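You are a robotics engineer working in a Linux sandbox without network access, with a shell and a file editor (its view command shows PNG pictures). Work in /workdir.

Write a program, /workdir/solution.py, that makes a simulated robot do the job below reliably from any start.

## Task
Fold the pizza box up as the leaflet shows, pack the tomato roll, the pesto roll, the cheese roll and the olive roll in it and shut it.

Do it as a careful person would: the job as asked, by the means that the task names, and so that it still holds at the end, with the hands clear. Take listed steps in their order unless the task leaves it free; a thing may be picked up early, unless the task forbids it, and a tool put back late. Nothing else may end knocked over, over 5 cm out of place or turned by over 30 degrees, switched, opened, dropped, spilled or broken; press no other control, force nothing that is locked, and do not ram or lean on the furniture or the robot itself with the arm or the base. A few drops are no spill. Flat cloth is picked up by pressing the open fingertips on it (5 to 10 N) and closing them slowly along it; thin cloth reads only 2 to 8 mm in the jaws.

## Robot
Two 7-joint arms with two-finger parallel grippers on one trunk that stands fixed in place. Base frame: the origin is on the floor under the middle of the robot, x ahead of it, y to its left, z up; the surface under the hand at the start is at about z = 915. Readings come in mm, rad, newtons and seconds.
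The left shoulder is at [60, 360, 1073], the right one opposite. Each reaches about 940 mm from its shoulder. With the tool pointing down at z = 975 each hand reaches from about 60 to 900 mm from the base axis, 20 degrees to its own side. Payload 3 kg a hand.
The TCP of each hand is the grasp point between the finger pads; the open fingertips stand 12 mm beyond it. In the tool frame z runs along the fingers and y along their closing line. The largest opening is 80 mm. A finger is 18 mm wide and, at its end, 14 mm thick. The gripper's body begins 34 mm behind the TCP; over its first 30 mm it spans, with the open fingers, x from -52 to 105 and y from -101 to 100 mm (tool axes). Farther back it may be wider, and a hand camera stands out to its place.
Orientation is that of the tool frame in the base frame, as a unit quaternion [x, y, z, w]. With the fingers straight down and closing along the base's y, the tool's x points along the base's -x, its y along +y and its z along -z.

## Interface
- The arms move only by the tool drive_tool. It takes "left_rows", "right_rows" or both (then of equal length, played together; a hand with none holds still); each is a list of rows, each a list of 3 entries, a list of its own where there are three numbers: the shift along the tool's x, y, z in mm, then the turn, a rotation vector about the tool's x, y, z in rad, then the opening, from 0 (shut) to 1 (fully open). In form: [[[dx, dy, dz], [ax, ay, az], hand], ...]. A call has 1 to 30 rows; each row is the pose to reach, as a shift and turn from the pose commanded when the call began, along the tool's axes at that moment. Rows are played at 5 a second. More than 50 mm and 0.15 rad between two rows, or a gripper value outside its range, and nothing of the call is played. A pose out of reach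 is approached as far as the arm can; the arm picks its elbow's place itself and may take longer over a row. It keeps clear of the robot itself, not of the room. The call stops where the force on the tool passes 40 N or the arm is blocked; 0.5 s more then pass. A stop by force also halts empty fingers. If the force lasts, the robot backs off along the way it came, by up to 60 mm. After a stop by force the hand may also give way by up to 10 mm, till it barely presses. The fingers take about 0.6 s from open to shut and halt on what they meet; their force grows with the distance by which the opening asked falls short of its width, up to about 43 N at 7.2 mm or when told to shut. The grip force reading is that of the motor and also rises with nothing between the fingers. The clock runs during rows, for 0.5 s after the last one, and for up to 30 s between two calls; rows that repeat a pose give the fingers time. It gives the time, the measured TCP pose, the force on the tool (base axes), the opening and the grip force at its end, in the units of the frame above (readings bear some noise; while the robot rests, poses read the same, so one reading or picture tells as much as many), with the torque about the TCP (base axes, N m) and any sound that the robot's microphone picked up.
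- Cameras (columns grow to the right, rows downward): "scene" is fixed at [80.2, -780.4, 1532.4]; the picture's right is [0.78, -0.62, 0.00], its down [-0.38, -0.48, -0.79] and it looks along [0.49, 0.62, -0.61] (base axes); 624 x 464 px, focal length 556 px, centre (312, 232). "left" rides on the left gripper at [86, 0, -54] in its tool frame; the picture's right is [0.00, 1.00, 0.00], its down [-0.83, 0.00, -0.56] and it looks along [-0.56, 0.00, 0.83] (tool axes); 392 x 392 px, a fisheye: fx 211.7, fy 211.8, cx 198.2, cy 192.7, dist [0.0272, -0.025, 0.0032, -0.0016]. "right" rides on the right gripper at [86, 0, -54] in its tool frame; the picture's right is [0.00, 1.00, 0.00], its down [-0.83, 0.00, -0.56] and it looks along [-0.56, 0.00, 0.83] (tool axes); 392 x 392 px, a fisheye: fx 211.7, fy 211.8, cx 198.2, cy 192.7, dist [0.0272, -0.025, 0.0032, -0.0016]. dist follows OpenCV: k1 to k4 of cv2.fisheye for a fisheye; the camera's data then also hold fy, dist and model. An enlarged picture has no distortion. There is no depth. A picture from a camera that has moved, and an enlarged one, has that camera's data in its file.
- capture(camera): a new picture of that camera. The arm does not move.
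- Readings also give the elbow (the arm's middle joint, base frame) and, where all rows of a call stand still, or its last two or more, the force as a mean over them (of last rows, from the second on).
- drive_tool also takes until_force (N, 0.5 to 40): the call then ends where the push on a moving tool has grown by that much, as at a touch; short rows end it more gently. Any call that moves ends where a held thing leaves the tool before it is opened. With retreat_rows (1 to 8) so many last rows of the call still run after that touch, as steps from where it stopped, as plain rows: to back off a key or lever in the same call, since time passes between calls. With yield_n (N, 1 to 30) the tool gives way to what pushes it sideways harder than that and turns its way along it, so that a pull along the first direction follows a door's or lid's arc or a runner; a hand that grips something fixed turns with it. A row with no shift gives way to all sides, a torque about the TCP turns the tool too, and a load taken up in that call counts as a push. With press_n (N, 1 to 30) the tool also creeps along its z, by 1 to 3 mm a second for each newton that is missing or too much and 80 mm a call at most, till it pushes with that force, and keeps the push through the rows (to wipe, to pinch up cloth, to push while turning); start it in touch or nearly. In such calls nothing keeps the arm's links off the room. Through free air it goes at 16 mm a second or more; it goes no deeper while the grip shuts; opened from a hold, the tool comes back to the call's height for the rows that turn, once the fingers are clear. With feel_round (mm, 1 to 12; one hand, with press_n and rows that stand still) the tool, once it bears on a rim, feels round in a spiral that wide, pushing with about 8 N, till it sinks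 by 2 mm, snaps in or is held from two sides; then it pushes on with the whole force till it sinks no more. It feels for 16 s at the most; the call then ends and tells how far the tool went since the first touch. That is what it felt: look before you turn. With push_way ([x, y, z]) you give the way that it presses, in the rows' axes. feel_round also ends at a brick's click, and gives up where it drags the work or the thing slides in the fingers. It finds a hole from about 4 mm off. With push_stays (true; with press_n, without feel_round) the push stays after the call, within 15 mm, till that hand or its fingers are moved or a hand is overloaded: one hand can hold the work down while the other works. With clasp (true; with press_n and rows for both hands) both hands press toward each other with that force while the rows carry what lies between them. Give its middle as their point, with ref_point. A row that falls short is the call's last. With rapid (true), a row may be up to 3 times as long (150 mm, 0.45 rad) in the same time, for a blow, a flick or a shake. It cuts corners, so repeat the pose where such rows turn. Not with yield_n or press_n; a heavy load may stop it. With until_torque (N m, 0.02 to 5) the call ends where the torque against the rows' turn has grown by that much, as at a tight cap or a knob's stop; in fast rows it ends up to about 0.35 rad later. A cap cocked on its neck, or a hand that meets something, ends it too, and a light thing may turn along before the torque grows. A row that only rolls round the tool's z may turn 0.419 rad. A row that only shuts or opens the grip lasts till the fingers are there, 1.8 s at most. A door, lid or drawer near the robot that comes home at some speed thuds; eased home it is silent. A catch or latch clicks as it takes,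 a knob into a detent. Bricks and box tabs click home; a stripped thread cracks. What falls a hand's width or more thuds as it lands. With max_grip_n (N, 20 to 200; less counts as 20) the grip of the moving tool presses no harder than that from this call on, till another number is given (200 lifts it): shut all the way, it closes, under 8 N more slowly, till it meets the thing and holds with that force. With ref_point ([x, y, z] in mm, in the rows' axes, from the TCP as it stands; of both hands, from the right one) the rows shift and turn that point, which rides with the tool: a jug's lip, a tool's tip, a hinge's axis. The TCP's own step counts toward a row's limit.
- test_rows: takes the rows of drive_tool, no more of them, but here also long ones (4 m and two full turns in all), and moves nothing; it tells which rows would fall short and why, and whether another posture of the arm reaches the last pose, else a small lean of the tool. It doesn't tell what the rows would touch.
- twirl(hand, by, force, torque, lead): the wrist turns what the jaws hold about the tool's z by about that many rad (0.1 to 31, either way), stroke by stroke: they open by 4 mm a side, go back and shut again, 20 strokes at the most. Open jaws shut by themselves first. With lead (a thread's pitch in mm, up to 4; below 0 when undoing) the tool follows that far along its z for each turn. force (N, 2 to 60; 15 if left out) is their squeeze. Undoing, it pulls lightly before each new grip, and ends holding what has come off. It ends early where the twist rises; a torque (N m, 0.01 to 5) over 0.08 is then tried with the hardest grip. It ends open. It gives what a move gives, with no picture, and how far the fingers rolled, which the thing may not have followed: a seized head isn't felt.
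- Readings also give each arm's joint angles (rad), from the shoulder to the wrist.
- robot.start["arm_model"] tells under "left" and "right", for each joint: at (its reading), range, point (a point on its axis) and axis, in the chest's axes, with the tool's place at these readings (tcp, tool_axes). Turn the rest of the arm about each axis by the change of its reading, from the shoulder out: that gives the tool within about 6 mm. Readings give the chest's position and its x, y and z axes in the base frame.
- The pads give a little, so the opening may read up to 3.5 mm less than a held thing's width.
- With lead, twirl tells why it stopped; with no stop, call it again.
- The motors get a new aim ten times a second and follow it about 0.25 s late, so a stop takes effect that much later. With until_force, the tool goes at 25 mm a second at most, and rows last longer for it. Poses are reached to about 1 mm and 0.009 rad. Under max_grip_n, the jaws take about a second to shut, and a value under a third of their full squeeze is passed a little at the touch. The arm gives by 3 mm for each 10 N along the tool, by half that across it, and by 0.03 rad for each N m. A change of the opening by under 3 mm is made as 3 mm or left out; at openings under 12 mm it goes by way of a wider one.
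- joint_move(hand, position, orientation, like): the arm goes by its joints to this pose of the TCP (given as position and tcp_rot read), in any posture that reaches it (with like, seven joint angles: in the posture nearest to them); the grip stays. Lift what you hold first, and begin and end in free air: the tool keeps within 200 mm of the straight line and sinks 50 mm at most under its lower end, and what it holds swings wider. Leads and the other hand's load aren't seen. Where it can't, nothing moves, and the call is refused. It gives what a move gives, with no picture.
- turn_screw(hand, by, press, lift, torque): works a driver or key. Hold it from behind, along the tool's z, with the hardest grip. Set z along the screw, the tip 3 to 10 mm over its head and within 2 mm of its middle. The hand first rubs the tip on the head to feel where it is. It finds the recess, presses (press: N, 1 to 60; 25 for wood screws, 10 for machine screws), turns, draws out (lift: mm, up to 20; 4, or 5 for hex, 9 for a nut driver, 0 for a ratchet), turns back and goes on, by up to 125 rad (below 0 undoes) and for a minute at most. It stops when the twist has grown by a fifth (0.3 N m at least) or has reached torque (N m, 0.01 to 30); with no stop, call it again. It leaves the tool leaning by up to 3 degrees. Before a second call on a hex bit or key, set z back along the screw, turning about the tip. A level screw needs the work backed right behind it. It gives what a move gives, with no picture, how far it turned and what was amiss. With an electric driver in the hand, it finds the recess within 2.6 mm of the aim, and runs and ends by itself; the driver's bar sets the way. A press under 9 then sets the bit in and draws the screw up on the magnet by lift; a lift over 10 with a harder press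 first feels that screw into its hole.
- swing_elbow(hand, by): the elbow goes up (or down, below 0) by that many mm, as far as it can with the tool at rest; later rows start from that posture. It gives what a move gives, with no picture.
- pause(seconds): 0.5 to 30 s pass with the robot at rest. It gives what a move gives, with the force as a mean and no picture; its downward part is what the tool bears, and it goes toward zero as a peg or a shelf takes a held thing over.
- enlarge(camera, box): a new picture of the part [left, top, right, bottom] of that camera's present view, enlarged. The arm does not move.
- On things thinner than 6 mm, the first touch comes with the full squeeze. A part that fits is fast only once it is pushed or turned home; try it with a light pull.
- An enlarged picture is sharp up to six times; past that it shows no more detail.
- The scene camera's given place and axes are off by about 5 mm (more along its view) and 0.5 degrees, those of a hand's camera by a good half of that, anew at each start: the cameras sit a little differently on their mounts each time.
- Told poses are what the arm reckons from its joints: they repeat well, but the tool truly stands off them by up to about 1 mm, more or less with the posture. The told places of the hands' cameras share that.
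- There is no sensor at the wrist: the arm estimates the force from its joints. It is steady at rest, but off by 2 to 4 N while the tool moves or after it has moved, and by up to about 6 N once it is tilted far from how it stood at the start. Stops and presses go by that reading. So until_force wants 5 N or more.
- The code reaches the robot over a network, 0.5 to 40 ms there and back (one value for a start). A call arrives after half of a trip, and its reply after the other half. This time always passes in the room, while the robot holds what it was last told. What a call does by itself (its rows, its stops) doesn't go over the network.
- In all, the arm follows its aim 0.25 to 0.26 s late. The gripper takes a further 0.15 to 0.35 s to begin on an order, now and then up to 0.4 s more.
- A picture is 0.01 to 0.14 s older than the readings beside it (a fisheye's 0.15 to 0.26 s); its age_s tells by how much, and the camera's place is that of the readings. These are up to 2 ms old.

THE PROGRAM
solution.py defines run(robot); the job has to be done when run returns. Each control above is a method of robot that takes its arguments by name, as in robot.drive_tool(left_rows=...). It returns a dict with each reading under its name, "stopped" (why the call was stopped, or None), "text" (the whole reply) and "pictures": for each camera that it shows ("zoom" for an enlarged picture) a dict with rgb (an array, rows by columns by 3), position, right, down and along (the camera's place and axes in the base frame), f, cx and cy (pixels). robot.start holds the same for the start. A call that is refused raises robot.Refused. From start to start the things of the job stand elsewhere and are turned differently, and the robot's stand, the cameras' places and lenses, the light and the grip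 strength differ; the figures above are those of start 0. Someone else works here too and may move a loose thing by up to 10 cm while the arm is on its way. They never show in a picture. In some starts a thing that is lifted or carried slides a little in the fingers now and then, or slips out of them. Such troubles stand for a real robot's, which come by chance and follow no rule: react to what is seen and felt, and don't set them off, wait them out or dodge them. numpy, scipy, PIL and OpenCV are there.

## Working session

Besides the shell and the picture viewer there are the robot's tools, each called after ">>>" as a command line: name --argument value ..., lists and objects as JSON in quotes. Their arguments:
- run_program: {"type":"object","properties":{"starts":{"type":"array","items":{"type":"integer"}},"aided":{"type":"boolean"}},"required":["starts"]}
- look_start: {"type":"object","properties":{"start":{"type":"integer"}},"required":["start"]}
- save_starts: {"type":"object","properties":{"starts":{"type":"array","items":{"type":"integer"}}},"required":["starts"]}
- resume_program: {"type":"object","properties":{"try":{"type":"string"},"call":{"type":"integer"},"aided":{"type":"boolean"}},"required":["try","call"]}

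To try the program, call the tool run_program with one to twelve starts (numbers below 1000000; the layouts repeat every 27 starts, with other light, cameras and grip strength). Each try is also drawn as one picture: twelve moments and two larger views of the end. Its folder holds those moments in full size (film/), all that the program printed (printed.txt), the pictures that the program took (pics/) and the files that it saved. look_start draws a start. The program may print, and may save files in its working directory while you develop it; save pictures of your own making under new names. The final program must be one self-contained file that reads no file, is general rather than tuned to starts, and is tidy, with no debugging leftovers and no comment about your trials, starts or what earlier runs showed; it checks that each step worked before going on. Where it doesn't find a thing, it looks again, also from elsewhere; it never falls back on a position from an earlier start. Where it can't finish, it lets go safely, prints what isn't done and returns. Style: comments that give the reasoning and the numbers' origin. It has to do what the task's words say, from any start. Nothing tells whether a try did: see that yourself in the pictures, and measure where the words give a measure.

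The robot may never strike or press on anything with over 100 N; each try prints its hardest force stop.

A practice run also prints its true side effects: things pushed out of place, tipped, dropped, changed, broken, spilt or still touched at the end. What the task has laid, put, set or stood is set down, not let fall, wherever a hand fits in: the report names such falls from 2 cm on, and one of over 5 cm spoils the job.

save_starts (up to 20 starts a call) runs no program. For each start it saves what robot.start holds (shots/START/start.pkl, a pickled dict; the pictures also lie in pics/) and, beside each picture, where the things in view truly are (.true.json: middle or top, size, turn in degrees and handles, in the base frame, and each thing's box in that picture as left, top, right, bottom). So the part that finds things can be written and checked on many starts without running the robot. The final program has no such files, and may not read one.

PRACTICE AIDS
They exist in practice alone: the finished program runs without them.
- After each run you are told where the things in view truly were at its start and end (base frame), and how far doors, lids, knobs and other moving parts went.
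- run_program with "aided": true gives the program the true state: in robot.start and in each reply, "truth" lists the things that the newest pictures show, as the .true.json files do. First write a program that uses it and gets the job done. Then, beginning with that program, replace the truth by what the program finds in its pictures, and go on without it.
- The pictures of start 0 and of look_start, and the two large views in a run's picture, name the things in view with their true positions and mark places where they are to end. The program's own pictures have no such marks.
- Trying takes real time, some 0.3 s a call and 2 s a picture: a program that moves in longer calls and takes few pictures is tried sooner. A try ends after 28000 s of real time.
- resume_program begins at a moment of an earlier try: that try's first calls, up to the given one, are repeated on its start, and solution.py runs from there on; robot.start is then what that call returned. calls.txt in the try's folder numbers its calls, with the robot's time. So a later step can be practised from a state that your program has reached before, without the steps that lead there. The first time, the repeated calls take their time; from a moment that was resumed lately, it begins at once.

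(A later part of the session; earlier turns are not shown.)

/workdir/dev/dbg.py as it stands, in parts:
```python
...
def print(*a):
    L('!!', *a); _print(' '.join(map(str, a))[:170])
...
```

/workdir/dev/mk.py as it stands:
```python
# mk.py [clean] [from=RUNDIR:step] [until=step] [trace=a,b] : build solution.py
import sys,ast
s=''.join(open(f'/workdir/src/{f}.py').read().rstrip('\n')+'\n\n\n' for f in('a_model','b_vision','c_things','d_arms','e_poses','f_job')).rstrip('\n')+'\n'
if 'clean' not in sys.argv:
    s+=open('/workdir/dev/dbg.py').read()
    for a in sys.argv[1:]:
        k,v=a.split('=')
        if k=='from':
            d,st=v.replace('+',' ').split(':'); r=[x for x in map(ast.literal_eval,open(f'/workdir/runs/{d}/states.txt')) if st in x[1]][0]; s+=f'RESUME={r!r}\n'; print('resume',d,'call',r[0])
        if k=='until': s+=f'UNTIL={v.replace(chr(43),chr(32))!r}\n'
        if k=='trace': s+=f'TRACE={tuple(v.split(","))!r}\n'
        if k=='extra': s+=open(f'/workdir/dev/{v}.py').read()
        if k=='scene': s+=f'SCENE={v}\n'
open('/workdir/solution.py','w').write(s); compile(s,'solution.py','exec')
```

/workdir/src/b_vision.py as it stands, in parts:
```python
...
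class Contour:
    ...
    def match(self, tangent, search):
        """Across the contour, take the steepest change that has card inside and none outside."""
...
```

>>> run_program --starts '[36,39,37,27,38,28,33,35]' --aided true

```text
start 36: the program ran to its end; ended at 729 s after 382 calls; force stops 0; side effects: none; picture: runs/080_start36/film.png
truly, at the start (base frame, mm): pizza box middle [701.0, -257.0, 916.0], turned 153.0 degrees; tomato roll middle [700.0, 117.0, 929.0], turned 12.0 degrees; pizza box inside top [700.0, -259.0, 918.0], turned 153.0 degrees; pesto roll middle [618.0, 99.0, 929.0], turned 82.0 degrees; cheese roll middle [718.0, 35.0, 929.0], turned 152.0 degrees; olive roll middle [635.0, 17.0, 929.0], turned -138.0 degrees; pizza box right back ear middle [551.0, -310.0, 916.0], turned to 0.0 degrees (shut 90.0, open 0.0); pizza box right lid wing middle [508.0, -417.0, 916.0], turned to 0.0 degrees (shut 90.0, open 0.0); pizza box right side middle [602.0, -207.0, 916.0], turned to 0.0 degrees (shut 90.0, open 0.0); pizza box back wall middle [649.0, -361.0, 916.0], turned to -0.0 degrees (shut 90.0, open 0.0); pizza box lid middle [599.0, -459.0, 916.0], turned to -0.0 degrees (shut 90.0, open 0.0); small baking tin middle [668.0, 67.0, 920.0], turned 12.0 degrees; pizza box right front ear middle [655.0, -103.0, 916.0], turned to -0.0 degrees (shut 90.0, open 0.0); pizza box left back ear middle [748.0, -410.0, 916.0], turned to 0.0 degrees (shut 90.0, open 0.0); pizza box lid flap middle [552.0, -554.0, 916.0], turned to 0.0 degrees (shut 90.0, open 0.0); pizza box left lid wing middle [688.0, -508.0, 916.0], turned to 0.0 degrees (shut 90.0, open 0.0)
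truly, at the end (base frame, mm): pizza box middle [637.0, -181.0, 916.0], turned 180.0 degrees; tomato roll middle [606.0, -217.0, 928.0], turned -34.0 degrees; pizza box inside top [637.0, -183.0, 918.0], turned 180.0 degrees; pesto roll middle [670.0, -149.0, 928.0], turned 36.0 degrees; cheese roll middle [606.0, -146.0, 928.0], turned -163.0 degrees; olive roll middle [671.0, -216.0, 928.0], turned -93.0 degrees; pizza box wall top middle [637.0, -93.0, 965.0], turned to 86.4 degrees (shut 90.0, open 0.0); pizza box front wall middle [637.0, -89.0, 941.0], turned to 89.4 degrees (shut 90.0, open 0.0); pizza box inner wall middle [637.0, -97.0, 941.0], turned to 92.7 degrees (shut 90.0, open 0.0); pizza box lid middle [637.0, -188.0, 963.0], turned to 93.5 degrees (shut 90.0, open 0.0); small baking tin middle [668.0, 67.0, 920.0], turned 12.0 degrees; pizza box right lid wing middle [555.0, -185.0, 944.0], turned to 91.7 degrees (shut 90.0, open 0.0); pizza box right side middle [550.0, -181.0, 941.0], turned to 89.3 degrees (shut 90.0, open 0.0); pizza box right back ear middle [576.0, -269.0, 941.0], turned to 89.5 degrees (shut 90.0, open 0.0); pizza box back wall middle [636.0, -274.0, 941.0], turned to 87.4 degrees (shut 90.0, open 0.0); pizza box left back ear middle [696.0, -270.0, 941.0], turned to 89.5 degrees (shut 90.0, open 0.0)
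truly, parts that move: pizza box right back ear turns from 90 (shut) to 0 (open) degrees: 0 at the start, 0 to 151.4 on the way, 89.5 at the end; pizza box right lid wing turns from 90 (shut) to 0 (open) degrees: 0 at the start, -0.1 to 159.6 on the way, 91.7 at the end; pizza box right side turns from 90 (shut) to 0 (open) degrees: 0 at the start, 0 to 97.8 on the way, 89.3 at the end; pizza box back wall turns from 90 (shut) to 0 (open) degrees: -0 at the start, -2.7 to 90.5 on the way, 87.4 at the end; pizza box lid turns from 90 (shut) to 0 (open) degrees: -0 at the start, -3.5 to 93.5 on the way, 93.5 at the end; pizza box right front ear turns from 90 (shut) to 0 (open) degrees: -0 at the start, -0 to 125.9 on the way, 89.6 at the end; pizza box left back ear turns from 90 (shut) to 0 (open) degrees: 0 at the start, -1 to 150.2 on the way, 89.5 at the end; pizza box lid flap turns from 90 (shut) to 0 (open) degrees: 0 at the start, 0 to 103.7 on the way, 86.2 at the end
The box is folded, packed and shut.

start 39: the program ran to its end; ended at 736 s after 403 calls; force stops 0; side effects: none; picture: runs/080_start39/film.png
truly, at the start (base frame, mm): pizza box middle [674.0, -289.0, 916.0], turned 157.0 degrees; tomato roll middle [664.0, 23.0, 929.0], turned -177.0 degrees; pizza box inside top [673.0, -290.0, 918.0], turned 157.0 degrees; pesto roll middle [748.0, 27.0, 929.0], turned -107.0 degrees; cheese roll middle [660.0, 107.0, 929.0], turned -37.0 degrees; olive roll middle [744.0, 111.0, 929.0], turned 33.0 degrees; pizza box right side middle [572.0, -246.0, 916.0], turned to -0.0 degrees (shut 90.0, open 0.0); pizza box front wall middle [718.0, -182.0, 916.0], turned to -0.0 degrees (shut 90.0, open 0.0); pizza box back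 wall middle [629.0, -395.0, 916.0], turned to -0.0 degrees (shut 90.0, open 0.0); pizza box right front ear middle [617.0, -138.0, 916.0], turned to -0.0 degrees (shut 90.0, open 0.0); pizza box wall top middle [729.0, -157.0, 916.0], turned to -0.0 degrees (shut 90.0, open 0.0); pizza box right back ear middle [527.0, -352.0, 916.0], turned to 0.0 degrees (shut 90.0, open 0.0); pizza box left side middle [776.0, -331.0, 916.0], turned to -0.0 degrees (shut 90.0, open 0.0); pizza box inner wall middle [739.0, -132.0, 916.0], turned to 0.0 degrees (shut 90.0, open 0.0); pizza box left front ear middle [821.0, -223.0, 916.0], turned to -0.0 degrees (shut 90.0, open 0.0); pizza box left back ear middle [731.0, -438.0, 916.0], turned to 0.0 degrees (shut 90.0, open 0.0)
truly, at the end (base frame, mm): pizza box inside top [628.0, -169.0, 918.0], turned 180.0 degrees; olive roll middle [597.0, -132.0, 928.0], turned 76.0 degrees; pizza box wall top middle [629.0, -79.0, 965.0], turned to 88.0 degrees (shut 90.0, open 0.0); pizza box front wall middle [629.0, -76.0, 941.0], turned to 89.4 degrees (shut 90.0, open 0.0); pizza box inner wall middle [629.0, -83.0, 941.0], turned to 91.1 degrees (shut 90.0, open 0.0); pizza box lid middle [628.0, -175.0, 963.0], turned to 93.6 degrees (shut 90.0, open 0.0); small baking tin middle [704.0, 67.0, 920.0], turned -177.0 degrees; pizza box right lid wing middle [547.0, -172.0, 944.0], turned to 90.6 degrees (shut 90.0, open 0.0); pizza box right side middle [542.0, -167.0, 941.0], turned to 89.4 degrees (shut 90.0, open 0.0); pizza box back wall middle [628.0, -260.0, 941.0], turned to 87.4 degrees (shut 90.0, open 0.0); pizza box left side middle [715.0, -168.0, 941.0], turned to 89.4 degrees (shut 90.0, open 0.0); toaster browning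 dial middle [827.0, 60.0, 953.0], turned to 100.0 degrees (shut 0.0, open 250.0); toaster cancel button middle [830.0, 120.0, 953.0], slid to -0.0 (shut 0.0, open 2.0); toaster lever middle [936.0, 90.0, 1041.0], slid to -0.0 (shut 0.0, open 76.0); kitchen scale tare button middle [826.0, 227.0, 934.0], slid to -0.0 (shut 0.0, open 2.0); toaster middle [967.0, 90.0, 1010.0], turned -90.0 degrees
truly, parts that move: pizza box right side turns from 90 (shut) to 0 (open) degrees: -0 at the start, -0 to 98 on the way, 89.4 at the end; pizza box front wall turns from 90 (shut) to 0 (open) degrees: -0 at the start, -0 to 90.6 on the way, 89.4 at the end; pizza box back wall turns from 90 (shut) to 0 (open) degrees: -0 at the start, -6 to 90.5 on the way, 87.4 at the end; pizza box right front ear turns from 90 (shut) to 0 (open) degrees: -0 at the start, -0 to 123.8 on the way, 89.6 at the end; pizza box wall top turns from 90 (shut) to 0 (open) degrees: -0 at the start, -0 to 98.1 on the way, 88 at the end; pizza box right back ear turns from 90 (shut) to 0 (open) degrees: 0 at the start, 0 to 151.1 on the way, 89.5 at the end; pizza box left side turns from 90 (shut) to 0 (open) degrees: -0 at the start, -0 to 136 on the way, 89.4 at the end; pizza box inner wall turns from 90 (shut) to 0 (open) degrees: 0 at the start, 0 to 107.5 on the way, 91.1 at the end
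pack the pesto roll: the roll is no longer where it was
The box is folded, packed and shut.

start 37: the program ran to its end; ended at 736 s after 406 calls; force stops 0; side effects: none; picture: runs/080_start37/film.png
truly, at the start (base frame, mm): pizza box middle [630.0, -208.0, 916.0], turned 163.0 degrees; tomato roll middle [615.0, 119.0, 929.0], turned -173.0 degrees; pizza box inside top [630.0, -209.0, 918.0], turned 163.0 degrees; pesto roll middle [698.0, 128.0, 929.0], turned -103.0 degrees; cheese roll middle [605.0, 202.0, 929.0], turned -33.0 degrees; olive roll middle [689.0, 212.0, 929.0], turned 37.0 degrees; small baking tin middle [652.0, 165.0, 920.0], turned -173.0 degrees; kitchen scale tare button middle [776.0, 327.0, 934.0], slid to -0.0 (shut 0.0, open 2.0); pizza box right side middle [524.0, -176.0, 916.0], turned to 0.0 degrees (shut 90.0, open 0.0); pizza box back wall middle [597.0, -319.0, 916.0], turned to -0.0 degrees (shut 90.0, open 0.0); pizza box right back ear middle [491.0, -287.0, 916.0], turned to 0.0 degrees (shut 90.0, open 0.0); toaster browning dial middle [777.0, 160.0, 953.0], turned to 100.0 degrees (shut 0.0, open 250.0); pizza box front wall middle [663.0, -97.0, 916.0], turned to -0.0 degrees (shut 90.0, open 0.0); pizza box left side middle [736.0, -240.0, 916.0], turned to 0.0 degrees (shut 90.0, open 0.0); pizza box right front ear middle [558.0, -64.0, 916.0], turned to -0.0 degrees (shut 90.0, open 0.0); pizza box left back ear middle [703.0, -350.0, 916.0], turned to 0.0 degrees (shut 90.0, open 0.0)
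truly, at the end (base frame, mm): pizza box inside top [578.0, -112.0, 918.0], turned 180.0 degrees; olive roll middle [546.0, -76.0, 928.0], turned 81.0 degrees; pizza box wall top middle [579.0, -22.0, 965.0], turned to 87.3 degrees (shut 90.0, open 0.0); pizza box front wall middle [579.0, -19.0, 941.0], turned to 89.4 degrees (shut 90.0, open 0.0); pizza box inner wall middle [579.0, -26.0, 941.0], turned to 91.8 degrees (shut 90.0, open 0.0); pizza box lid middle [578.0, -118.0, 963.0], turned to 93.6 degrees (shut 90.0, open 0.0); small baking tin middle [652.0, 165.0, 920.0], turned -173.0 degrees; pizza box right lid wing middle [497.0, -115.0, 944.0], turned to 91.4 degrees (shut 90.0, open 0.0); pizza box right side middle [492.0, -110.0, 941.0], turned to 89.4 degrees (shut 90.0, open 0.0); pizza box back wall middle [578.0, -203.0, 941.0], turned to 87.4 degrees (shut 90.0, open 0.0); pizza box left side middle [665.0, -111.0, 941.0], turned to 89.4 degrees (shut 90.0, open 0.0); toaster browning dial middle [777.0, 160.0, 953.0], turned to 100.0 degrees (shut 0.0, open 250.0); toaster cancel button middle [780.0, 220.0, 953.0], slid to -0.0 (shut 0.0, open 2.0); toaster lever middle [886.0, 190.0, 1041.0], slid to -0.0 (shut 0.0, open 76.0); kitchen scale tare button middle [776.0, 327.0, 934.0], slid to -0.0 (shut 0.0, open 2.0); toaster middle [917.0, 190.0, 1010.0], turned -90.0 degrees
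truly, parts that move: kitchen scale tare button slides from 0 (shut) to 2 (open) mm: -0 at the start, -0 to -0 on the way, -0 at the end; pizza box right side turns from 90 (shut) to 0 (open) degrees: 0 at the start, -0.3 to 97.8 on the way, 89.4 at the end; pizza box back wall turns from 90 (shut) to 0 (open) degrees: -0 at the start, -5.3 to 90.5 on the way, 87.4 at the end; pizza box right back ear turns from 90 (shut) to 0 (open) degrees: 0 at the start, 0 to 150.7 on the way, 89.5 at the end; toaster browning dial turns from 0 (shut) to 250 (open) degrees: 100 at the start, 100 to 100 on the way, 100 at the end; pizza box front wall turns from 90 (shut) to 0 (open) degrees: -0 at the start, -0 to 90.6 on the way, 89.4 at the end; pizza box left side turns from 90 (shut) to 0 (open) degrees: 0 at the start, 0 to 136.4 on the way, 89.4 at the end; pizza box right front ear turns from 90 (shut) to 0 (open) degrees: -0 at the start, -0 to 122.7 on the way, 89.6 at the end
pack the pesto roll: the roll is no longer where it was
The box is folded, packed and shut.

start 27: the program ran to its end; ended at 714 s after 389 calls; force stops 0; side effects: none; picture: runs/080_start27/film.png
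truly, at the start (base frame, mm): pizza box middle [628.0, -220.0, 916.0], turned 174.0 degrees; tomato roll middle [637.0, 67.0, 929.0], turned -88.0 degrees; pizza box inside top [627.0, -221.0, 918.0], turned 174.0 degrees; pesto roll middle [634.0, 151.0, 929.0], turned -18.0 degrees; cheese roll middle [553.0, 64.0, 929.0], turned 52.0 degrees; olive roll middle [550.0, 147.0, 929.0], turned 122.0 degrees; pizza box right side middle [518.0, -207.0, 916.0], turned to 0.0 degrees (shut 90.0, open 0.0); pizza box right back ear middle [505.0, -322.0, 916.0], turned to 0.0 degrees (shut 90.0, open 0.0); pizza box back wall middle [615.0, -335.0, 916.0], turned to -0.0 degrees (shut 90.0, open 0.0); pizza box right front ear middle [531.0, -91.0, 916.0], turned to -0.0 degrees (shut 90.0, open 0.0); pizza box front wall middle [640.0, -104.0, 916.0], turned to -0.0 degrees (shut 90.0, open 0.0); pizza box left side middle [738.0, -232.0, 916.0], turned to 0.0 degrees (shut 90.0, open 0.0); pizza box right lid wing middle [502.0, -437.0, 916.0], turned to 0.0 degrees (shut 90.0, open 0.0); pizza box left back ear middle [725.0, -346.0, 916.0], turned to 0.0 degrees (shut 90.0, open 0.0); pizza box wall top middle [643.0, -77.0, 916.0], turned to -0.0 degrees (shut 90.0, open 0.0); pizza box lid middle [603.0, -444.0, 916.0], turned to 0.0 degrees (shut 90.0, open 0.0)
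truly, at the end (base frame, mm): pizza box middle [540.0, -162.0, 916.0], turned -179.0 degrees; pizza box inside top [540.0, -164.0, 918.0], turned -179.0 degrees; olive roll middle [506.0, -128.0, 928.0], turned 167.0 degrees; pizza box wall top middle [539.0, -73.0, 965.0], turned to 87.1 degrees (shut 90.0, open 0.0); pizza box front wall middle [539.0, -70.0, 941.0], turned to 89.4 degrees (shut 90.0, open 0.0); pizza box inner wall middle [539.0, -77.0, 941.0], turned to 92.0 degrees (shut 90.0, open 0.0); pizza box lid middle [540.0, -169.0, 963.0], turned to 93.7 degrees (shut 90.0, open 0.0); small baking tin middle [593.0, 107.0, 920.0], turned -88.0 degrees; pizza box right lid wing middle [458.0, -167.0, 944.0], turned to 89.1 degrees (shut 90.0, open 0.0); pizza box right side middle [453.0, -163.0, 941.0], turned to 89.4 degrees (shut 90.0, open 0.0); pizza box back wall middle [541.0, -255.0, 941.0], turned to 87.4 degrees (shut 90.0, open 0.0); pizza box left side middle [627.0, -161.0, 941.0], turned to 89.4 degrees (shut 90.0, open 0.0); toaster browning dial middle [727.0, 110.0, 953.0], turned to 100.0 degrees (shut 0.0, open 250.0); toaster lever middle [836.0, 140.0, 1041.0], slid to -0.0 (shut 0.0, open 76.0); kitchen scale tare button middle [726.0, 277.0, 934.0], slid to -0.0 (shut 0.0, open 2.0); toaster middle [867.0, 140.0, 1010.0], turned -90.0 degrees
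truly, parts that move: pizza box right side turns from 90 (shut) to 0 (open) degrees: 0 at the start, 0 to 97.8 on the way, 89.4 at the end; pizza box right back ear turns from 90 (shut) to 0 (open) degrees: 0 at the start, 0 to 153.1 on the way, 89.5 at the end; pizza box back wall turns from 90 (shut) to 0 (open) degrees: -0 at the start, -2.7 to 90.5 on the way, 87.4 at the end; pizza box right front ear turns from 90 (shut) to 0 (open) degrees: -0 at the start, -0 to 124.7 on the way, 89.6 at the end; pizza box front wall turns from 90 (shut) to 0 (open) degrees: -0 at the start, -0 to 90.7 on the way, 89.4 at the end; pizza box left side turns from 90 (shut) to 0 (open) degrees: 0 at the start, 0 to 134.5 on the way, 89.4 at the end; pizza box right lid wing turns from 90 (shut) to 0 (open) degrees: 0 at the start, -0.1 to 155.9 on the way, 89.1 at the end; pizza box left back ear turns from 90 (shut) to 0 (open) degrees: 0 at the start, -0.3 to 150.6 on the way, 89.5 at the end
The box is folded, packed and shut.

start 38: the program ran to its end; ended at 758 s after 409 calls; force stops 0; side effects: none; picture: runs/080_start38/film.png
truly, at the start (base frame, mm): pizza box middle [604.0, -180.0, 916.0], turned -166.0 degrees; tomato roll middle [585.0, 199.0, 929.0], turned -109.0 degrees; pizza box inside top [605.0, -182.0, 918.0], turned -166.0 degrees; pesto roll middle [613.0, 279.0, 929.0], turned -39.0 degrees; cheese roll middle [506.0, 227.0, 929.0], turned 31.0 degrees; olive roll middle [533.0, 306.0, 929.0], turned 101.0 degrees; small baking tin middle [559.0, 253.0, 920.0], turned -109.0 degrees; pizza box right side middle [497.0, -207.0, 916.0], turned to 0.0 degrees (shut 90.0, open 0.0); pizza box front wall middle [577.0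, -68.0, 916.0], turned to -0.0 degrees (shut 90.0, open 0.0); pizza box wall top middle [571.0, -41.0, 916.0], turned to -0.0 degrees (shut 90.0, open 0.0); pizza box right front ear middle [469.0, -92.0, 916.0], turned to -0.0 degrees (shut 90.0, open 0.0); pizza box inner wall middle [564.0, -15.0, 916.0], turned to 0.0 degrees (shut 90.0, open 0.0); pizza box left side middle [712.0, -154.0, 916.0], turned to 0.0 degrees (shut 90.0, open 0.0); pizza box back wall middle [632.0, -293.0, 916.0], turned to -0.0 degrees (shut 90.0, open 0.0); pizza box left front ear middle [684.0, -40.0, 916.0], turned to -0.0 degrees (shut 90.0, open 0.0); pizza box right back ear middle [524.0, -318.0, 916.0], turned to 0.0 degrees (shut 90.0, open 0.0)
truly, at the end (base frame, mm): pizza box middle [539.0, -114.0, 916.0], turned -180.0 degrees; pizza box inside top [539.0, -116.0, 918.0], turned -180.0 degrees; olive roll middle [507.0, -81.0, 928.0], turned 145.0 degrees; pizza box wall top middle [539.0, -26.0, 965.0], turned to 87.1 degrees (shut 90.0, open 0.0); pizza box front wall middle [539.0, -22.0, 941.0], turned to 89.4 degrees (shut 90.0, open 0.0); pizza box inner wall middle [539.0, -29.0, 941.0], turned to 92.0 degrees (shut 90.0, open 0.0); pizza box lid middle [539.0, -121.0, 963.0], turned to 93.4 degrees (shut 90.0, open 0.0); pizza box right lid wing middle [457.0, -119.0, 945.0], turned to 89.2 degrees (shut 90.0, open 0.0); pizza box right side middle [452.0, -114.0, 941.0], turned to 89.3 degrees (shut 90.0, open 0.0); pizza box back wall middle [539.0, -207.0, 941.0], turned to 87.4 degrees (shut 90.0, open 0.0); pizza box left side middle [626.0, -114.0, 941.0], turned to 89.3 degrees (shut 90.0, open 0.0); toaster browning dial middle [727.0, 160.0, 953.0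], turned to 100.0 degrees (shut 0.0, open 250.0); small baking tin middle [559.0, 253.0, 920.0], turned -109.0 degrees; toaster cancel button middle [730.0, 220.0, 953.0], slid to -0.0 (shut 0.0, open 2.0); toaster lever middle [836.0, 190.0, 1041.0], slid to -0.0 (shut 0.0, open 76.0); kitchen scale tare button middle [726.0, 327.0, 934.0], slid to -0.0 (shut 0.0, open 2.0)
truly, parts that move: pizza box right side turns from 90 (shut) to 0 (open) degrees: 0 at the start, -0.1 to 98.3 on the way, 89.3 at the end; pizza box front wall turns from 90 (shut) to 0 (open) degrees: -0 at the start, -0 to 90.6 on the way, 89.4 at the end; pizza box wall top turns from 90 (shut) to 0 (open) degrees: -0 at the start, -0 to 98 on the way, 87.1 at the end; pizza box right front ear turns from 90 (shut) to 0 (open) degrees: -0 at the start, -0 to 124.3 on the way, 89.6 at the end; pizza box inner wall turns from 90 (shut) to 0 (open) degrees: 0 at the start, 0 to 108.1 on the way, 92 at the end; pizza box left side turns from 90 (shut) to 0 (open) degrees: 0 at the start, 0 to 136.7 on the way, 89.3 at the end; pizza box back wall turns from 90 (shut) to 0 (open) degrees: -0 at the start, -5.3 to 90.5 on the way, 87.4 at the end; pizza box left front ear turns from 90 (shut) to 0 (open) degrees: -0 at the start, -3.1 to 127.5 on the way, 89.6 at the end
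The box is folded, packed and shut.

start 28: the program ran to its end; ended at 772 s after 427 calls; force stops 1, the hardest at 40 N; side effects: none; picture: runs/080_start28/film.png
truly, at the start (base frame, mm): pizza box middle [725.0, -241.0, 916.0], turned -167.0 degrees; tomato roll middle [766.0, 122.0, 929.0], turned -95.0 degrees; pizza box inside top [725.0, -242.0, 918.0], turned -167.0 degrees; pesto roll middle [774.0, 206.0, 929.0], turned -25.0 degrees; cheese roll middle [682.0, 130.0, 929.0], turned 45.0 degrees; olive roll middle [690.0, 214.0, 929.0], turned 115.0 degrees; pizza box right side middle [617.0, -266.0, 916.0], turned to 0.0 degrees (shut 90.0, open 0.0); pizza box right back ear middle [644.0, -378.0, 916.0], turned to 0.0 degrees (shut 90.0, open 0.0); pizza box right front ear middle [591.0, -151.0, 916.0], turned to -0.0 degrees (shut 90.0, open 0.0); small baking tin middle [728.0, 168.0, 920.0], turned -95.0 degrees; pizza box back wall middle [751.0, -353.0, 916.0], turned to -0.0 degrees (shut 90.0, open 0.0); pizza box front wall middle [699.0, -128.0, 916.0], turned to -0.0 degrees (shut 90.0, open 0.0); pizza box wall top middle [692.0, -101.0, 916.0], turned to -0.0 degrees (shut 90.0, open 0.0); pizza box right lid wing middle [679.0, -487.0, 916.0], turned to 0.0 degrees (shut 90.0, open 0.0); pizza box inner wall middle [686.0, -75.0, 916.0], turned to 0.0 degrees (shut 90.0, open 0.0); pizza box left side middle [833.0, -215.0, 916.0], turned to 0.0 degrees (shut 90.0, open 0.0)
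truly, at the end (base frame, mm): pizza box middle [688.0, -85.0, 916.0], turned 180.0 degrees; pizza box inside top [688.0, -87.0, 918.0], turned 180.0 degrees; olive roll middle [723.0, -121.0, 928.0], turned 161.0 degrees; pizza box wall top middle [688.0, 4.0, 965.0], turned to 86.1 degrees (shut 90.0, open 0.0); pizza box front wall middle [688.0, 7.0, 941.0], turned to 89.4 degrees (shut 90.0, open 0.0); pizza box inner wall middle [688.0, 0.0, 941.0], turned to 93.0 degrees (shut 90.0, open 0.0); pizza box lid middle [688.0, -92.0, 963.0], turned to 93.3 degrees (shut 90.0, open 0.0); small baking tin middle [728.0, 168.0, 920.0], turned -95.0 degrees; pizza box right lid wing middle [606.0, -89.0, 945.0], turned to 89.6 degrees (shut 90.0, open 0.0); pizza box right side middle [601.0, -85.0, 941.0], turned to 89.3 degrees (shut 90.0, open 0.0); pizza box back wall middle [688.0, -178.0, 941.0], turned to 87.4 degrees (shut 90.0, open 0.0); pizza box left side middle [775.0, -85.0, 941.0], turned to 89.3 degrees (shut 90.0, open 0.0); toaster browning dial middle [877.0, 110.0, 953.0], turned to 100.0 degrees (shut 0.0, open 250.0); toaster lever middle [986.0, 140.0, 1041.0], slid to -0.0 (shut 0.0, open 76.0); kitchen scale tare button middle [876.0, 277.0, 934.0], slid to -0.0 (shut 0.0, open 2.0); toaster middle [1017.0, 140.0, 1010.0], turned -90.0 degrees
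truly, parts that move: pizza box right side turns from 90 (shut) to 0 (open) degrees: 0 at the start, -0.3 to 97.2 on the way, 89.3 at the end; pizza box right back ear turns from 90 (shut) to 0 (open) degrees: 0 at the start, 0 to 150.1 on the way, 89.5 at the end; pizza box right front ear turns from 90 (shut) to 0 (open) degrees: -0 at the start, -0 to 121.3 on the way, 89.6 at the end; pizza box back wall turns from 90 (shut) to 0 (open) degrees: -0 at the start, -5.6 to 90.5 on the way, 87.4 at the end; pizza box front wall turns from 90 (shut) to 0 (open) degrees: -0 at the start, -0 to 90.8 on the way, 89.4 at the end; pizza box wall top turns from 90 (shut) to 0 (open) degrees: -0 at the start, -0 to 96.9 on the way, 86.1 at the end; pizza box right lid wing turns from 90 (shut) to 0 (open) degrees: 0 at the start, 0 to 157.6 on the way, 89.6 at the end; pizza box inner wall turns from 90 (shut) to 0 (open) degrees: 0 at the start, 0 to 105.8 on the way, 93 at the end
draw the blank to the counter's edge: stopped in row 10 (right hand): the force on the tool passed its limit at 40 N (the readings are from after the stop); the commanded
pack the tomato roll: the roll is no longer where it was
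The box is folded, packed and shut.

start 33: the program ran to its end; ended at 719 s after 394 calls; force stops 0; side effects: none; picture: runs/080_start33/film.png
truly, at the start (base frame, mm): pizza box middle [534.0, -223.0, 916.0], turned 176.0 degrees; tomato roll middle [368.0, 130.0, 929.0], turned -180.0 degrees; pizza box inside top [534.0, -224.0, 918.0], turned 176.0 degrees; pesto roll middle [452.0, 131.0, 929.0], turned -110.0 degrees; cheese roll middle [368.0, 214.0, 929.0], turned -40.0 degrees; olive roll middle [452.0, 215.0, 929.0], turned 30.0 degrees; toaster lever middle [686.0, 90.0, 1041.0], slid to -0.0 (shut 0.0, open 76.0); kitchen scale tare button middle [576.0, 227.0, 934.0], slid to -0.0 (shut 0.0, open 2.0); kettle lid middle [711.0, 530.0, 1130.0], turned to -0.0 degrees (shut 0.0, open 82.0); kitchen scale middle [660.0, 285.0, 924.0], turned -88.0 degrees; toaster middle [717.0, 90.0, 1010.0], turned -90.0 degrees; pizza box right front ear middle [432.0, -97.0, 916.0], turned to -0.0 degrees (shut 90.0, open 0.0); pizza box front wall middle [542.0, -107.0, 916.0], turned to -0.0 degrees (shut 90.0, open 0.0); pizza box wall top middle [544.0, -80.0, 916.0], turned to -0.0 degrees (shut 90.0, open 0.0); pizza box inner wall middle [547.0, -53.0, 916.0], turned to 0.0 degrees (shut 90.0, open 0.0); pizza box right side middle [423.0, -214.0, 916.0], turned to 0.0 degrees (shut 90.0, open 0.0)
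truly, at the end (base frame, mm): pizza box inside top [390.0, -205.0, 918.0], turned 178.0 degrees; olive roll middle [359.0, -166.0, 928.0], turned 72.0 degrees; pizza box wall top middle [392.0, -115.0, 965.0], turned to 86.2 degrees (shut 90.0, open 0.0); pizza box front wall middle [393.0, -111.0, 941.0], turned to 89.4 degrees (shut 90.0, open 0.0); pizza box inner wall middle [392.0, -118.0, 941.0], turned to 92.9 degrees (shut 90.0, open 0.0); pizza box lid middle [390.0, -210.0, 963.0], turned to 93.5 degrees (shut 90.0, open 0.0); pizza box right lid wing middle [308.0, -205.0, 944.0], turned to 89.7 degrees (shut 90.0, open 0.0); pizza box right back ear middle [327.0, -290.0, 941.0], turned to 89.6 degrees (shut 90.0, open 0.0); pizza box right side middle [303.0, -201.0, 941.0], turned to 89.3 degrees (shut 90.0, open 0.0); pizza box back wall middle [387.0, -296.0, 941.0], turned to 87.4 degrees (shut 90.0, open 0.0); pizza box left side middle [477.0, -206.0, 941.0], turned to 89.4 degrees (shut 90.0, open 0.0); toaster browning dial middle [577.0, 60.0, 953.0], turned to 100.0 degrees (shut 0.0, open 250.0); small baking tin middle [410.0, 173.0, 920.0], turned -180.0 degrees; toaster cancel button middle [580.0, 120.0, 953.0], slid to -0.0 (shut 0.0, open 2.0); toaster lever middle [686.0, 90.0, 1041.0], slid to -0.0 (shut 0.0, open 76.0); kitchen scale tare button middle [576.0, 227.0, 934.0], slid to -0.0 (shut 0.0, open 2.0)
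truly, parts that move: toaster lever slides from 0 (shut) to 76 (open) mm: -0 at the start, -0 to -0 on the way, -0 at the end; kitchen scale tare button slides from 0 (shut) to 2 (open) mm: -0 at the start, -0 to -0 on the way, -0 at the end; kettle lid turns from 0 (shut) to 82 (open) degrees: -0 at the start, -0 to -0 on the way, -0 at the end; pizza box right front ear turns from 90 (shut) to 0 (open) degrees: -0 at the start, -0 to 122.4 on the way, 89.6 at the end; pizza box front wall turns from 90 (shut) to 0 (open) degrees: -0 at the start, -0 to 90.6 on the way, 89.4 at the end; pizza box wall top turns from 90 (shut) to 0 (open) degrees: -0 at the start, -0 to 98 on the way, 86.2 at the end; pizza box inner wall turns from 90 (shut) to 0 (open) degrees: 0 at the start, 0 to 107.5 on the way, 92.9 at the end; pizza box right side turns from 90 (shut) to 0 (open) degrees: 0 at the start, -0.3 to 98.3 on the way, 89.3 at the end
The box is folded, packed and shut.

start 35: the program ran to its end; ended at 758 s after 413 calls; force stops 0; side effects: none; picture: runs/080_start35/film.png
truly, at the start (base frame, mm): pizza box middle [728.0, -338.0, 916.0], turned -165.0 degrees; tomato roll middle [745.0, -30.0, 929.0], turned -95.0 degrees; pizza box inside top [729.0, -340.0, 918.0], turned -165.0 degrees; pesto roll middle [752.0, 54.0, 929.0], turned -25.0 degrees; cheese roll middle [661.0, -23.0, 929.0], turned 45.0 degrees; olive roll middle [668.0, 61.0, 929.0], turned 115.0 degrees; pizza box right front ear middle [591.0, -253.0, 916.0], turned to -0.0 degrees (shut 90.0, open 0.0); small baking tin middle [706.0, 15.0, 920.0], turned -95.0 degrees; pizza box right side middle [621.0, -367.0, 916.0], turned to 0.0 degrees (shut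 90.0, open 0.0); pizza box wall top middle [691.0, -200.0, 916.0], turned to -0.0 degrees (shut 90.0, open 0.0); pizza box front wall middle [698.0, -226.0, 916.0], turned to -0.0 degrees (shut 90.0, open 0.0); pizza box inner wall middle [684.0, -174.0, 916.0], turned to 0.0 degrees (shut 90.0, open 0.0); kitchen scale tare button middle [876.0, 177.0, 934.0], slid to -0.0 (shut 0.0, open 2.0); pizza box right back ear middle [652.0, -478.0, 916.0], turned to 0.0 degrees (shut 90.0, open 0.0); toaster browning dial middle [877.0, 10.0, 953.0], turned to 100.0 degrees (shut 0.0, open 250.0); pizza box back wall middle [758.0, -450.0, 916.0], turned to -0.0 degrees (shut 90.0, open 0.0)
truly, at the end (base frame, mm): pizza box middle [693.0, -223.0, 916.0], turned 178.0 degrees; tomato roll middle [726.0, -259.0, 928.0], turned -51.0 degrees; pizza box inside top [692.0, -224.0, 918.0], turned 178.0 degrees; pesto roll middle [661.0, -187.0, 928.0], turned 18.0 degrees; cheese roll middle [661.0, -257.0, 928.0], turned -2.0 degrees; olive roll middle [729.0, -191.0, 928.0], turned 70.0 degrees; pizza box wall top middle [695.0, -134.0, 965.0], turned to 87.8 degrees (shut 90.0, open 0.0); pizza box front wall middle [695.0, -131.0, 941.0], turned to 89.4 degrees (shut 90.0, open 0.0); pizza box inner wall middle [695.0, -138.0, 941.0], turned to 91.3 degrees (shut 90.0, open 0.0); small baking tin middle [706.0, 15.0, 920.0], turned -95.0 degrees; pizza box lid middle [692.0, -230.0, 963.0], turned to 93.4 degrees (shut 90.0, open 0.0); pizza box right lid wing middle [610.0, -224.0, 944.0], turned to 89.6 degrees (shut 90.0, open 0.0); pizza box right side middle [606.0, -220.0, 941.0], turned to 89.3 degrees (shut 90.0, open 0.0); pizza box right back ear middle [630.0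, -309.0, 941.0], turned to 89.5 degrees (shut 90.0, open 0.0); pizza box back wall middle [690.0, -315.0, 941.0], turned to 87.4 degrees (shut 90.0, open 0.0); pizza box left back ear middle [750.0, -313.0, 941.0], turned to 89.5 degrees (shut 90.0, open 0.0)
truly, parts that move: pizza box right front ear turns from 90 (shut) to 0 (open) degrees: -0 at the start, -0 to 122.3 on the way, 89.6 at the end; pizza box right side turns from 90 (shut) to 0 (open) degrees: 0 at the start, -0.5 to 96.7 on the way, 89.3 at the end; pizza box wall top turns from 90 (shut) to 0 (open) degrees: -0 at the start, -0 to 98.1 on the way, 87.8 at the end; pizza box front wall turns from 90 (shut) to 0 (open) degrees: -0 at the start, -0 to 90.7 on the way, 89.4 at the end; pizza box inner wall turns from 90 (shut) to 0 (open) degrees: 0 at the start, 0 to 102.8 on the way, 91.3 at the end; kitchen scale tare button slides from 0 (shut) to 2 (open) mm: -0 at the start, -0 to -0 on the way, -0 at the end; pizza box right back ear turns from 90 (shut) to 0 (open) degrees: 0 at the start, 0 to 151.1 on the way, 89.5 at the end; toaster browning dial turns from 0 (shut) to 250 (open) degrees: 100 at the start, 100 to 100 on the way, 100 at the end
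The box is folded, packed and shut.
```

```bash
cd /workdir && cat > dev/sum.py <<'E'
# sum.py GLOB : margins of the runs
import glob,re,sys,numpy as np,collections
ang=collections.defaultdict(list)
for d in sorted(glob.glob('runs/'+sys.argv[1])):
    t=open(d+'/log.txt').read(); L=t.split('\n'); step=''; out=[]; sh=[]; errs=[]; F=[]
    for l in L:
        if l.startswith('=='): step=l[3:].split(' call')[0]
        m=re.match(r'\s+#(\d+) fit (\w+) .* share ([\d.]+) doubt ([\d.]+)(.*)',l)
        if m:
            if m[2]=='BAD': out.append(f'BAD#{m[1]}({step[-12:]})')
            else: sh.append((float(m[3]),step[-14:],m[1]))
            for k,a,b in re.findall(r'(\S+):(-?\d+)/(-?[\d.]*)',m[5]): ang[step[-18:],k].append((int(a),float(b) if b else np.nan))
            e=re.search(r'true-est u (\S+) v (\S+) yaw (\S+)',l)
            if e and 'find the' not in step and m[2]=='ok': errs.append((max(abs(float(e[1])),abs(float(e[2]))),step[-14:],m[1]))
        m=re.match(r'\s+[mM](\d+) (\w+):',l)
        if m:
            for f in re.findall(r'F \[(.*?)\]',l): F.append((round(np.linalg.norm([float(x) for x in f.split()])),m[2]))
            if 'out of reach' in l: out.append(f'reach#{m[1]}:{m[2]}')
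            if 'STOP' in l and 'held thing' not in l and 'as much as' not in l: out.append(f'stop#{m[1]}:{m[2]}')
            if 'as much as' in l and m[2] not in('press_lid',): out.append(f'touch#{m[1]}:{m[2]}')
            if 'thud' in l or 'crack' in l: out.append(f'THUD#{m[1]}:{m[2]}')
    c=open(d+'/calls.txt').read()
    print(d[5:],'share',min(sh),'err',max(errs),'F',max(F),'jm',c.count('joint_move'),'swing',c.count('swing'),'seat',len(re.findall('seat_tabs',t)),'tuck',len(re.findall('tuck_flap',t)),*out)
if len(sys.argv)>2:
    for k,v in ang.items():
        v=np.array(v); dd=v[:,0]-v[:,1]; dd=dd[~np.isnan(dd)]
        print(k,'est',v[:,0].min(),v[:,0].max(),'true',*(np.round([np.nanmin(v[:,1]),np.nanmax(v[:,1])]) if len(dd) else []),'err',*(np.round([dd.min(),dd.max()]) if len(dd) else []))
E
python3 dev/sum.py '080*' a; grep -B6 -A1 'passed its limit' runs/080_start28/log.txt | cut -c1-170 | head
```

```text
080_start27 share (0.6, 'the pesto roll', '302') err (5.3, ' far front ear', '77') F (26, 'fold_on_lid') jm 0 swing 3 seat 6 tuck 5
080_start28 share (0.59, 'ld in the flap', '247') err (4.4, 'ront wall over', '175') F (27, 'seat_tabs') jm 0 swing 3 seat 6 tuck 5 stop#28:drag_blank
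080_start33 share (0.65, ' the near wing', '221') err (5.3, ' the near side', '84') F (27, 'fold_on_lid') jm 0 swing 3 seat 6 tuck 5
080_start35 share (0.61, 'ront wall over', '176') err (8.1, ' the near side', '101') F (25, 'fold_on_lid') jm 0 swing 3 seat 6 tuck 5
080_start36 share (0.63, 'ront wall over', '156') err (5.1, ' the near side', '82') F (26, 'seat_tabs') jm 0 swing 3 seat 6 tuck 5
080_start37 share (0.66, ' the back wall', '182') err (3.4, ' the near side', '83') F (25, 'seat_tabs') jm 0 swing 3 seat 6 tuck 5
080_start38 share (0.59, 'ld in the flap', '252') err (3.6, 'e free counter', '62') F (27, 'seat_tabs') jm 0 swing 3 seat 6 tuck 5
080_start39 share (0.64, 'ront wall over', '154') err (4.0, 'e free counter', '38') F (25, 'seat_tabs') jm 0 swing 3 seat 6 tuck 5
('start the far side', 'side-') est 6.0 7.0 true 10.0 11.0 err -4.0 -3.0
('ld up the far side', 'side-') est 81.0 83.0 true 77.0 79.0 err 4.0 5.0
(' the far front ear', 'ear--') est 56.0 64.0 true 69.0 72.0 err -13.0 -8.0
('n the far back ear', 'ear-+') est 62.0 66.0 true 69.0 72.0 err -8.0 -4.0
(' the near back ear', 'ear++') est 66.0 84.0 true 67.0 90.0 err -6.0 3.0
('the near front ear', 'side+') est 51.0 57.0 true err
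('the near front ear', 'ear+-') est 66.0 74.0 true 67.0 70.0 err -2.0 5.0
('art the front wall', 'front') est 23.0 26.0 true 21.0 24.0 err 1.0 3.0
('he front wall over', 'front') est 84.0 90.0 true 89.0 89.0 err -5.0 1.0
('e the far back ear', 'ear-+') est 80.0 86.0 true 85.0 90.0 err -6.0 -2.0
('aise the back wall', 'back') est 31.0 32.0 true err
('ld in the far wing', 'back') est 0.0 2.0 true err
('ld in the far wing', 'wing-') est 92.0 94.0 true 90.0 92.0 err 1.0 3.0
('d in the near wing', 'back') est 0.0 2.0 true err
('d in the near wing', 'wing+') est 80.0 95.0 true err
('fold in the flap', 'back') est -1.0 2.0 true err
('fold in the flap', 'flap') est 58.0 60.0 true 54.0 58.0 err 2.0 4.0
('raise the lid', 'back') est 34.0 36.0 true err
('shut the lid', 'back') est 34.0 93.0 true 34.0 36.0 err -0.0 1.0
('shut the lid', 'lid') est 83.0 89.0 true 93.0 94.0 err -10.0 -4.0
    m22 square_blank:1027 t39 R [  65.7 -103.    61.8] e [-0.3  0.2  0.3] F [-0.3 -0.1  1.2] w 66.0 g 0.0  
    m23 look:923 t42 R [-16.3 120.1 204. ] e [-0.3  0.1  0. ] F [0.6 0.4 0.1] w 80.0 g 0.1  
  #24 fit ok [ 735.2 -233.8  181.9] share 0.98 doubt 0.3 true-est u 1.2 v 1.2 yaw 0.1 tilt 0 | 
    m25 drag_blank:1008 t45 R [-19.3  19.5  11.2] e [-0.  -0.   0.2] F [0.3 0.6 0.8] w 80.0 g 0.0  
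    m26 drag_blank:1009 t46 R [-19.6  19.6   4.3] e [-0.3  0.   0.3] F [ 0.3 -0.8  1.2] w 80.0 g 0.0  
    m27 drag_blank:1010 t47 R [-19.7  19.6   4.1] e [-0.5  0.   0.1] F [ 3.6 -0.   9.2] w 80.0 g 0.0  
    m28 drag_blank:1011 t50 R [56.7 21.8  4.2] e [-20.4  -0.    0.2] F [ 1.  -0.1  0.1] w 80.0 g 0.1 STOP stopped in row 10 (right hand): the force on the tool passed its
!! draw the blank to the counter's edge: stopped in row 10 (right hand): the force on the tool passed its limit at 40 N (the readings are from after the stop); the comman
    m29 withdraw:1651 t51 R [56.4 21.9  4.2] e [-0.3  0.1  0. ] F [ 0.6  0.2 -0.7] w 80.0 g 0.0  
```

```bash
cd /workdir && sed -i "s/ang\[step\[-18:\],k\]/ang[step[:4]+step[-14:],k]/" dev/sum.py && python3 dev/sum.py '0[78][01478]_*' a | grep -v '^0' ; grep -h -o 'lid:[0-9]*/[0-9.]* back:[0-9]*\|back:[0-9]*/[0-9.]* lid:[0-9]*' runs/0[78][0-8]*/log.txt | tr '\n' ';' | cut -c1-900; python3 dev/mk.py from=077_start9:far+wing until=near+wing
```

```text
('shutshut the lid', 'back') est 34.0 93.0 true 34.0 87.0 err -0.0 4.0
('shutshut the lid', 'lid') est 83.0 91.0 true 93.0 94.0 err -10.0 -2.0
('start the far side', 'side-') est 6.0 9.0 true 10.0 11.0 err -4.0 -2.0
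('foldp the far side', 'side-') est 81.0 83.0 true 77.0 79.0 err 4.0 5.0
('fold far front ear', 'ear--') est 56.0 64.0 true 69.0 74.0 err -13.0 -7.0
('folde far back ear', 'ear-+') est 60.0 68.0 true 66.0 72.0 err -8.0 -2.0
('fold near back ear', 'ear++') est 64.0 74.0 true 67.0 71.0 err -4.0 3.0
('foldnear front ear', 'side+') est 51.0 57.0 true err
('foldnear front ear', 'ear+-') est 64.0 76.0 true 67.0 72.0 err -4.0 5.0
('starthe front wall', 'front') est 23.0 27.0 true 20.0 26.0 err 1.0 3.0
('rollront wall over', 'front') est 44.0 91.0 true 44.0 89.0 err -5.0 2.0
('rollront wall over', 'top') est 30.0 101.0 true 46.0 89.0 err -16.0 13.0
('rollront wall over', 'inner') est 30.0 90.0 true 54.0 92.0 err -24.0 0.0
('squa near back ear', 'ear++') est 80.0 88.0 true 85.0 90.0 err -7.0 -1.0
('squae far back ear', 'ear-+') est 80.0 86.0 true 85.0 90.0 err -7.0 -2.0
('rais the back wall', 'back') est 31.0 32.0 true 32.0 32.0 err -0.0 -0.0
('foldn the far wing', 'back') est 0.0 30.0 true 3.0 31.0 err -1.0 -1.0
('foldn the far wing', 'wing-') est 12.0 95.0 true 12.0 93.0 err -0.0 6.0
('fold the near wing', 'back') est 0.0 2.0 true err
('fold the near wing', 'wing+') est 0.0 95.0 true err
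('foldld in the flap', 'back') est -1.0 2.0 true err
('foldld in the flap', 'flap') est 57.0 61.0 true 54.0 58.0 err 2.0 4.0
('raisraise the lid', 'back') est 34.0 37.0 true err
('starthe front wall', 'side+') est 54.0 54.0 true 52.0 52.0 err 2.0 2.0
lid:85/93.4 back:91;lid:89/93.6 back:89;lid:87/93.4 back:89;lid:86/93.4 back:91;lid:88/93.3 back:88;lid:89/93.6 back:87;lid:91/93.5 back:88;lid:88/93.6 back:89;lid:88/93.7 back:89;lid:83/93.3 back:93;lid:87/93.5 back:89;lid:86/93.4 back:90;lid:89/93.5 back:88;lid:87/93.6 back:89;lid:87/93.4 back:89;lid:87/93.6 back:89;
resume 077_start9 call 182
```

>>> resume_program --try "077_start9" --call 182 --aided true

```text
start 9: the program ran to its end; ended at 415 s after 18 calls; force stops 0; side effects: pizza box front is still touched; pizza box inner is still touched; picture: runs/081_start9/film.png
truly, at the start (base frame, mm): pizza box middle [701.0, -257.0, 916.0], turned 153.0 degrees; tomato roll middle [700.0, 117.0, 929.0], turned 12.0 degrees; pizza box inside top [700.0, -259.0, 918.0], turned 153.0 degrees; pesto roll middle [618.0, 99.0, 929.0], turned 82.0 degrees; cheese roll middle [718.0, 35.0, 929.0], turned 152.0 degrees; olive roll middle [635.0, 17.0, 929.0], turned -138.0 degrees; small baking tin middle [668.0, 67.0, 920.0], turned 12.0 degrees; kitchen scale tare button middle [826.0, 177.0, 934.0], slid to -0.0 (shut 0.0, open 2.0); pizza box right back ear middle [551.0, -310.0, 916.0], turned to 0.0 degrees (shut 90.0, open 0.0); pizza box right lid wing middle [508.0, -417.0, 916.0], turned to 0.0 degrees (shut 90.0, open 0.0); pizza box right side middle [602.0, -207.0, 916.0], turned to 0.0 degrees (shut 90.0, open 0.0); pizza box back wall middle [649.0, -361.0, 916.0], turned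 to -0.0 degrees (shut 90.0, open 0.0); toaster browning dial middle [827.0, 10.0, 953.0], turned to 100.0 degrees (shut 0.0, open 250.0); pizza box lid middle [599.0, -459.0, 916.0], turned to -0.0 degrees (shut 90.0, open 0.0); kitchen scale middle [910.0, 235.0, 924.0], turned -88.0 degrees; kettle switch middle [863.0, 428.0, 953.0], turned to 0.0 degrees (shut 0.0, open 14.0)
truly, at the end (base frame, mm): pizza box middle [624.0, -246.0, 917.0], turned -179.0 degrees; tomato roll middle [700.0, 117.0, 929.0], turned 12.0 degrees; pizza box inside top [624.0, -248.0, 918.0], turned -179.0 degrees; pesto roll middle [618.0, 99.0, 929.0], turned 82.0 degrees; cheese roll middle [718.0, 35.0, 929.0], turned 152.0 degrees; olive roll middle [635.0, 17.0, 929.0], turned -138.0 degrees; pizza box right front ear middle [565.0, -159.0, 942.0], turned to 89.6 degrees (shut 90.0, open 0.0); pizza box inner wall middle [623.0, -161.0, 941.0], turned to 91.1 degrees (shut 90.0, open 0.0); pizza box front wall middle [623.0, -155.0, 941.0], turned to 89.6 degrees (shut 90.0, open 0.0); pizza box wall top middle [623.0, -158.0, 965.0], turned to 89.5 degrees (shut 90.0, open 0.0); pizza box right side middle [537.0, -248.0, 941.0], turned to 89.1 degrees (shut 90.0, open 0.0); pizza box left side middle [711.0, -245.0, 941.0], turned to 89.2 degrees (shut 90.0, open 0.0); pizza box right back ear middle [566.0, -337.0, 941.0], turned to 87.6 degrees (shut 90.0, open 0.0); pizza box left lid wing middle [710.0, -474.0, 936.0], turned to 91.6 degrees (shut 90.0, open 0.0); pizza box lid middle [628.0, -473.0, 917.0], turned to -1.1 degrees (shut 90.0, open 0.0); pizza box left back ear middle [686.0, -334.0, 941.0], turned to 89.4 degrees (shut 90.0, open 0.0)
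truly, parts that move: kitchen scale tare button slides from 0 (shut) to 2 (open) mm: -0 at the start, -0 to -0 on the way, -0 at the end; pizza box right back ear turns from 90 (shut) to 0 (open) degrees: 0 at the start, 0 to 87.7 on the way, 87.6 at the end; pizza box right lid wing turns from 90 (shut) to 0 (open) degrees: 0 at the start, 0 to 0.2 on the way, 0.2 at the end; pizza box right side turns from 90 (shut) to 0 (open) degrees: 0 at the start, 0 to 89.1 on the way, 89.1 at the end; pizza box back wall turns from 90 (shut) to 0 (open) degrees: -0 at the start, -5.6 to 31.3 on the way, 1 at the end; toaster browning dial turns from 0 (shut) to 250 (open) degrees: 100 at the start, 100 to 100 on the way, 100 at the end; pizza box lid turns from 90 (shut) to 0 (open) degrees: -0 at the start, -3.4 to -0 on the way, -1.1 at the end; kettle switch turns from 0 (shut) to 14 (open) degrees: 0 at the start, 0 to 0 on the way, 0 at the end
```

```bash
cd /workdir && cat runs/081_start9/joints.txt | cut -c1-170 | head -6; sed -n 180,192p runs/081_start9/calls.txt; grep -h -E "wing\+:" runs/0[78]*/log.txt | grep -o '#[0-9]* fit [a-zA-Z]*\|wing+:[0-9]*/[0-9.]*' | paste - - | tr '\n' ';'; grep -l 'wing+:0/' runs/0[78]*/log.txt; grep -l 'wing+:80/' runs/0[78]*/log.txt
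```

```text
184 rest:916 L q [-1.9 -0.9  2.4  1.3  0.6  1.2  0.5] el [ 201  107 1224] R q [-2.4 -0.2  1.7  1.7  0.2  1.4 -1.2] el [ 179 -358 1377]
187 fold_on_lid:1360 L q [-1.9 -0.8  2.4  1.4  0.7  1.   0.4] el [ 192  119 1249] R q [-0.2  0.7  0.3  1.2 -0.4  1.7  1.6] el [ 317 -389 1272]
188 fold_on_lid:1361 L q [-1.9 -0.8  2.4  1.4  0.7  1.   0.4] el [ 192  119 1249] R q [-0.3  0.8  0.3  1.2 -0.2  1.5  1.5] el [ 327 -433 1246]
189 fold_on_lid:1362 L q [-1.9 -0.8  2.4  1.4  0.7  1.   0.4] el [ 192  119 1249] R q [-0.4  0.7  0.3  1.4 -0.2  1.5  1.5] el [ 313 -433 1266]
190 fold_on_lid:1363 L q [-1.9 -0.9  2.4  1.3  0.6  1.2  0.5] el [ 200  106 1223] R q [-0.4  0.7  0.3  1.4 -0.2  1.5  1.5] el [ 314 -434 1265]
191 fold_on_lid:1365 L q [-1.9 -0.9  2.4  1.3  0.6  1.2  0.5] el [ 199  106 1223] R q [-0.5  0.5  0.3  1.8 -0.2  0.9  1.5] el [ 265 -434 1316]
180 371.9 s drive_tool
181 373.2 s drive_tool
182 373.2 s capture
183 374.3 s pause
184 376.0 s drive_tool
185 377.1 s swing_elbow
186 381.1 s joint_move
187 385.4 s drive_tool
188 387.2 s drive_tool
189 388.3 s drive_tool
190 389.5 s drive_tool
191 391.2 s drive_tool
192 393.0 s drive_tool
#203 fit ok	wing+:93/;#225 fit ok	wing+:93/;#200 fit ok	wing+:94/;#213 fit ok	wing+:93/;#214 fit ok	wing+:92/;#212 fit ok	wing+:94/;#204 fit ok	wing+:0/;#217 fit ok	wing+:94/;#240 fit ok	wing+:93/;#211 fit ok	wing+:92/;#200 fit ok	wing+:93/;#245 fit ok	wing+:91/;#216 fit ok	wing+:93/;#234 fit ok	wing+:90/;#221 fit ok	wing+:91/;#235 fit ok	wing+:80/;#209 fit ok	wing+:92/;#216 fit ok	wing+:95/;#236 fit ok	wing+:93/;#210 fit ok	wing+:93/;runs/074_start9/log.txt
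runs/080_start35/log.txt
```

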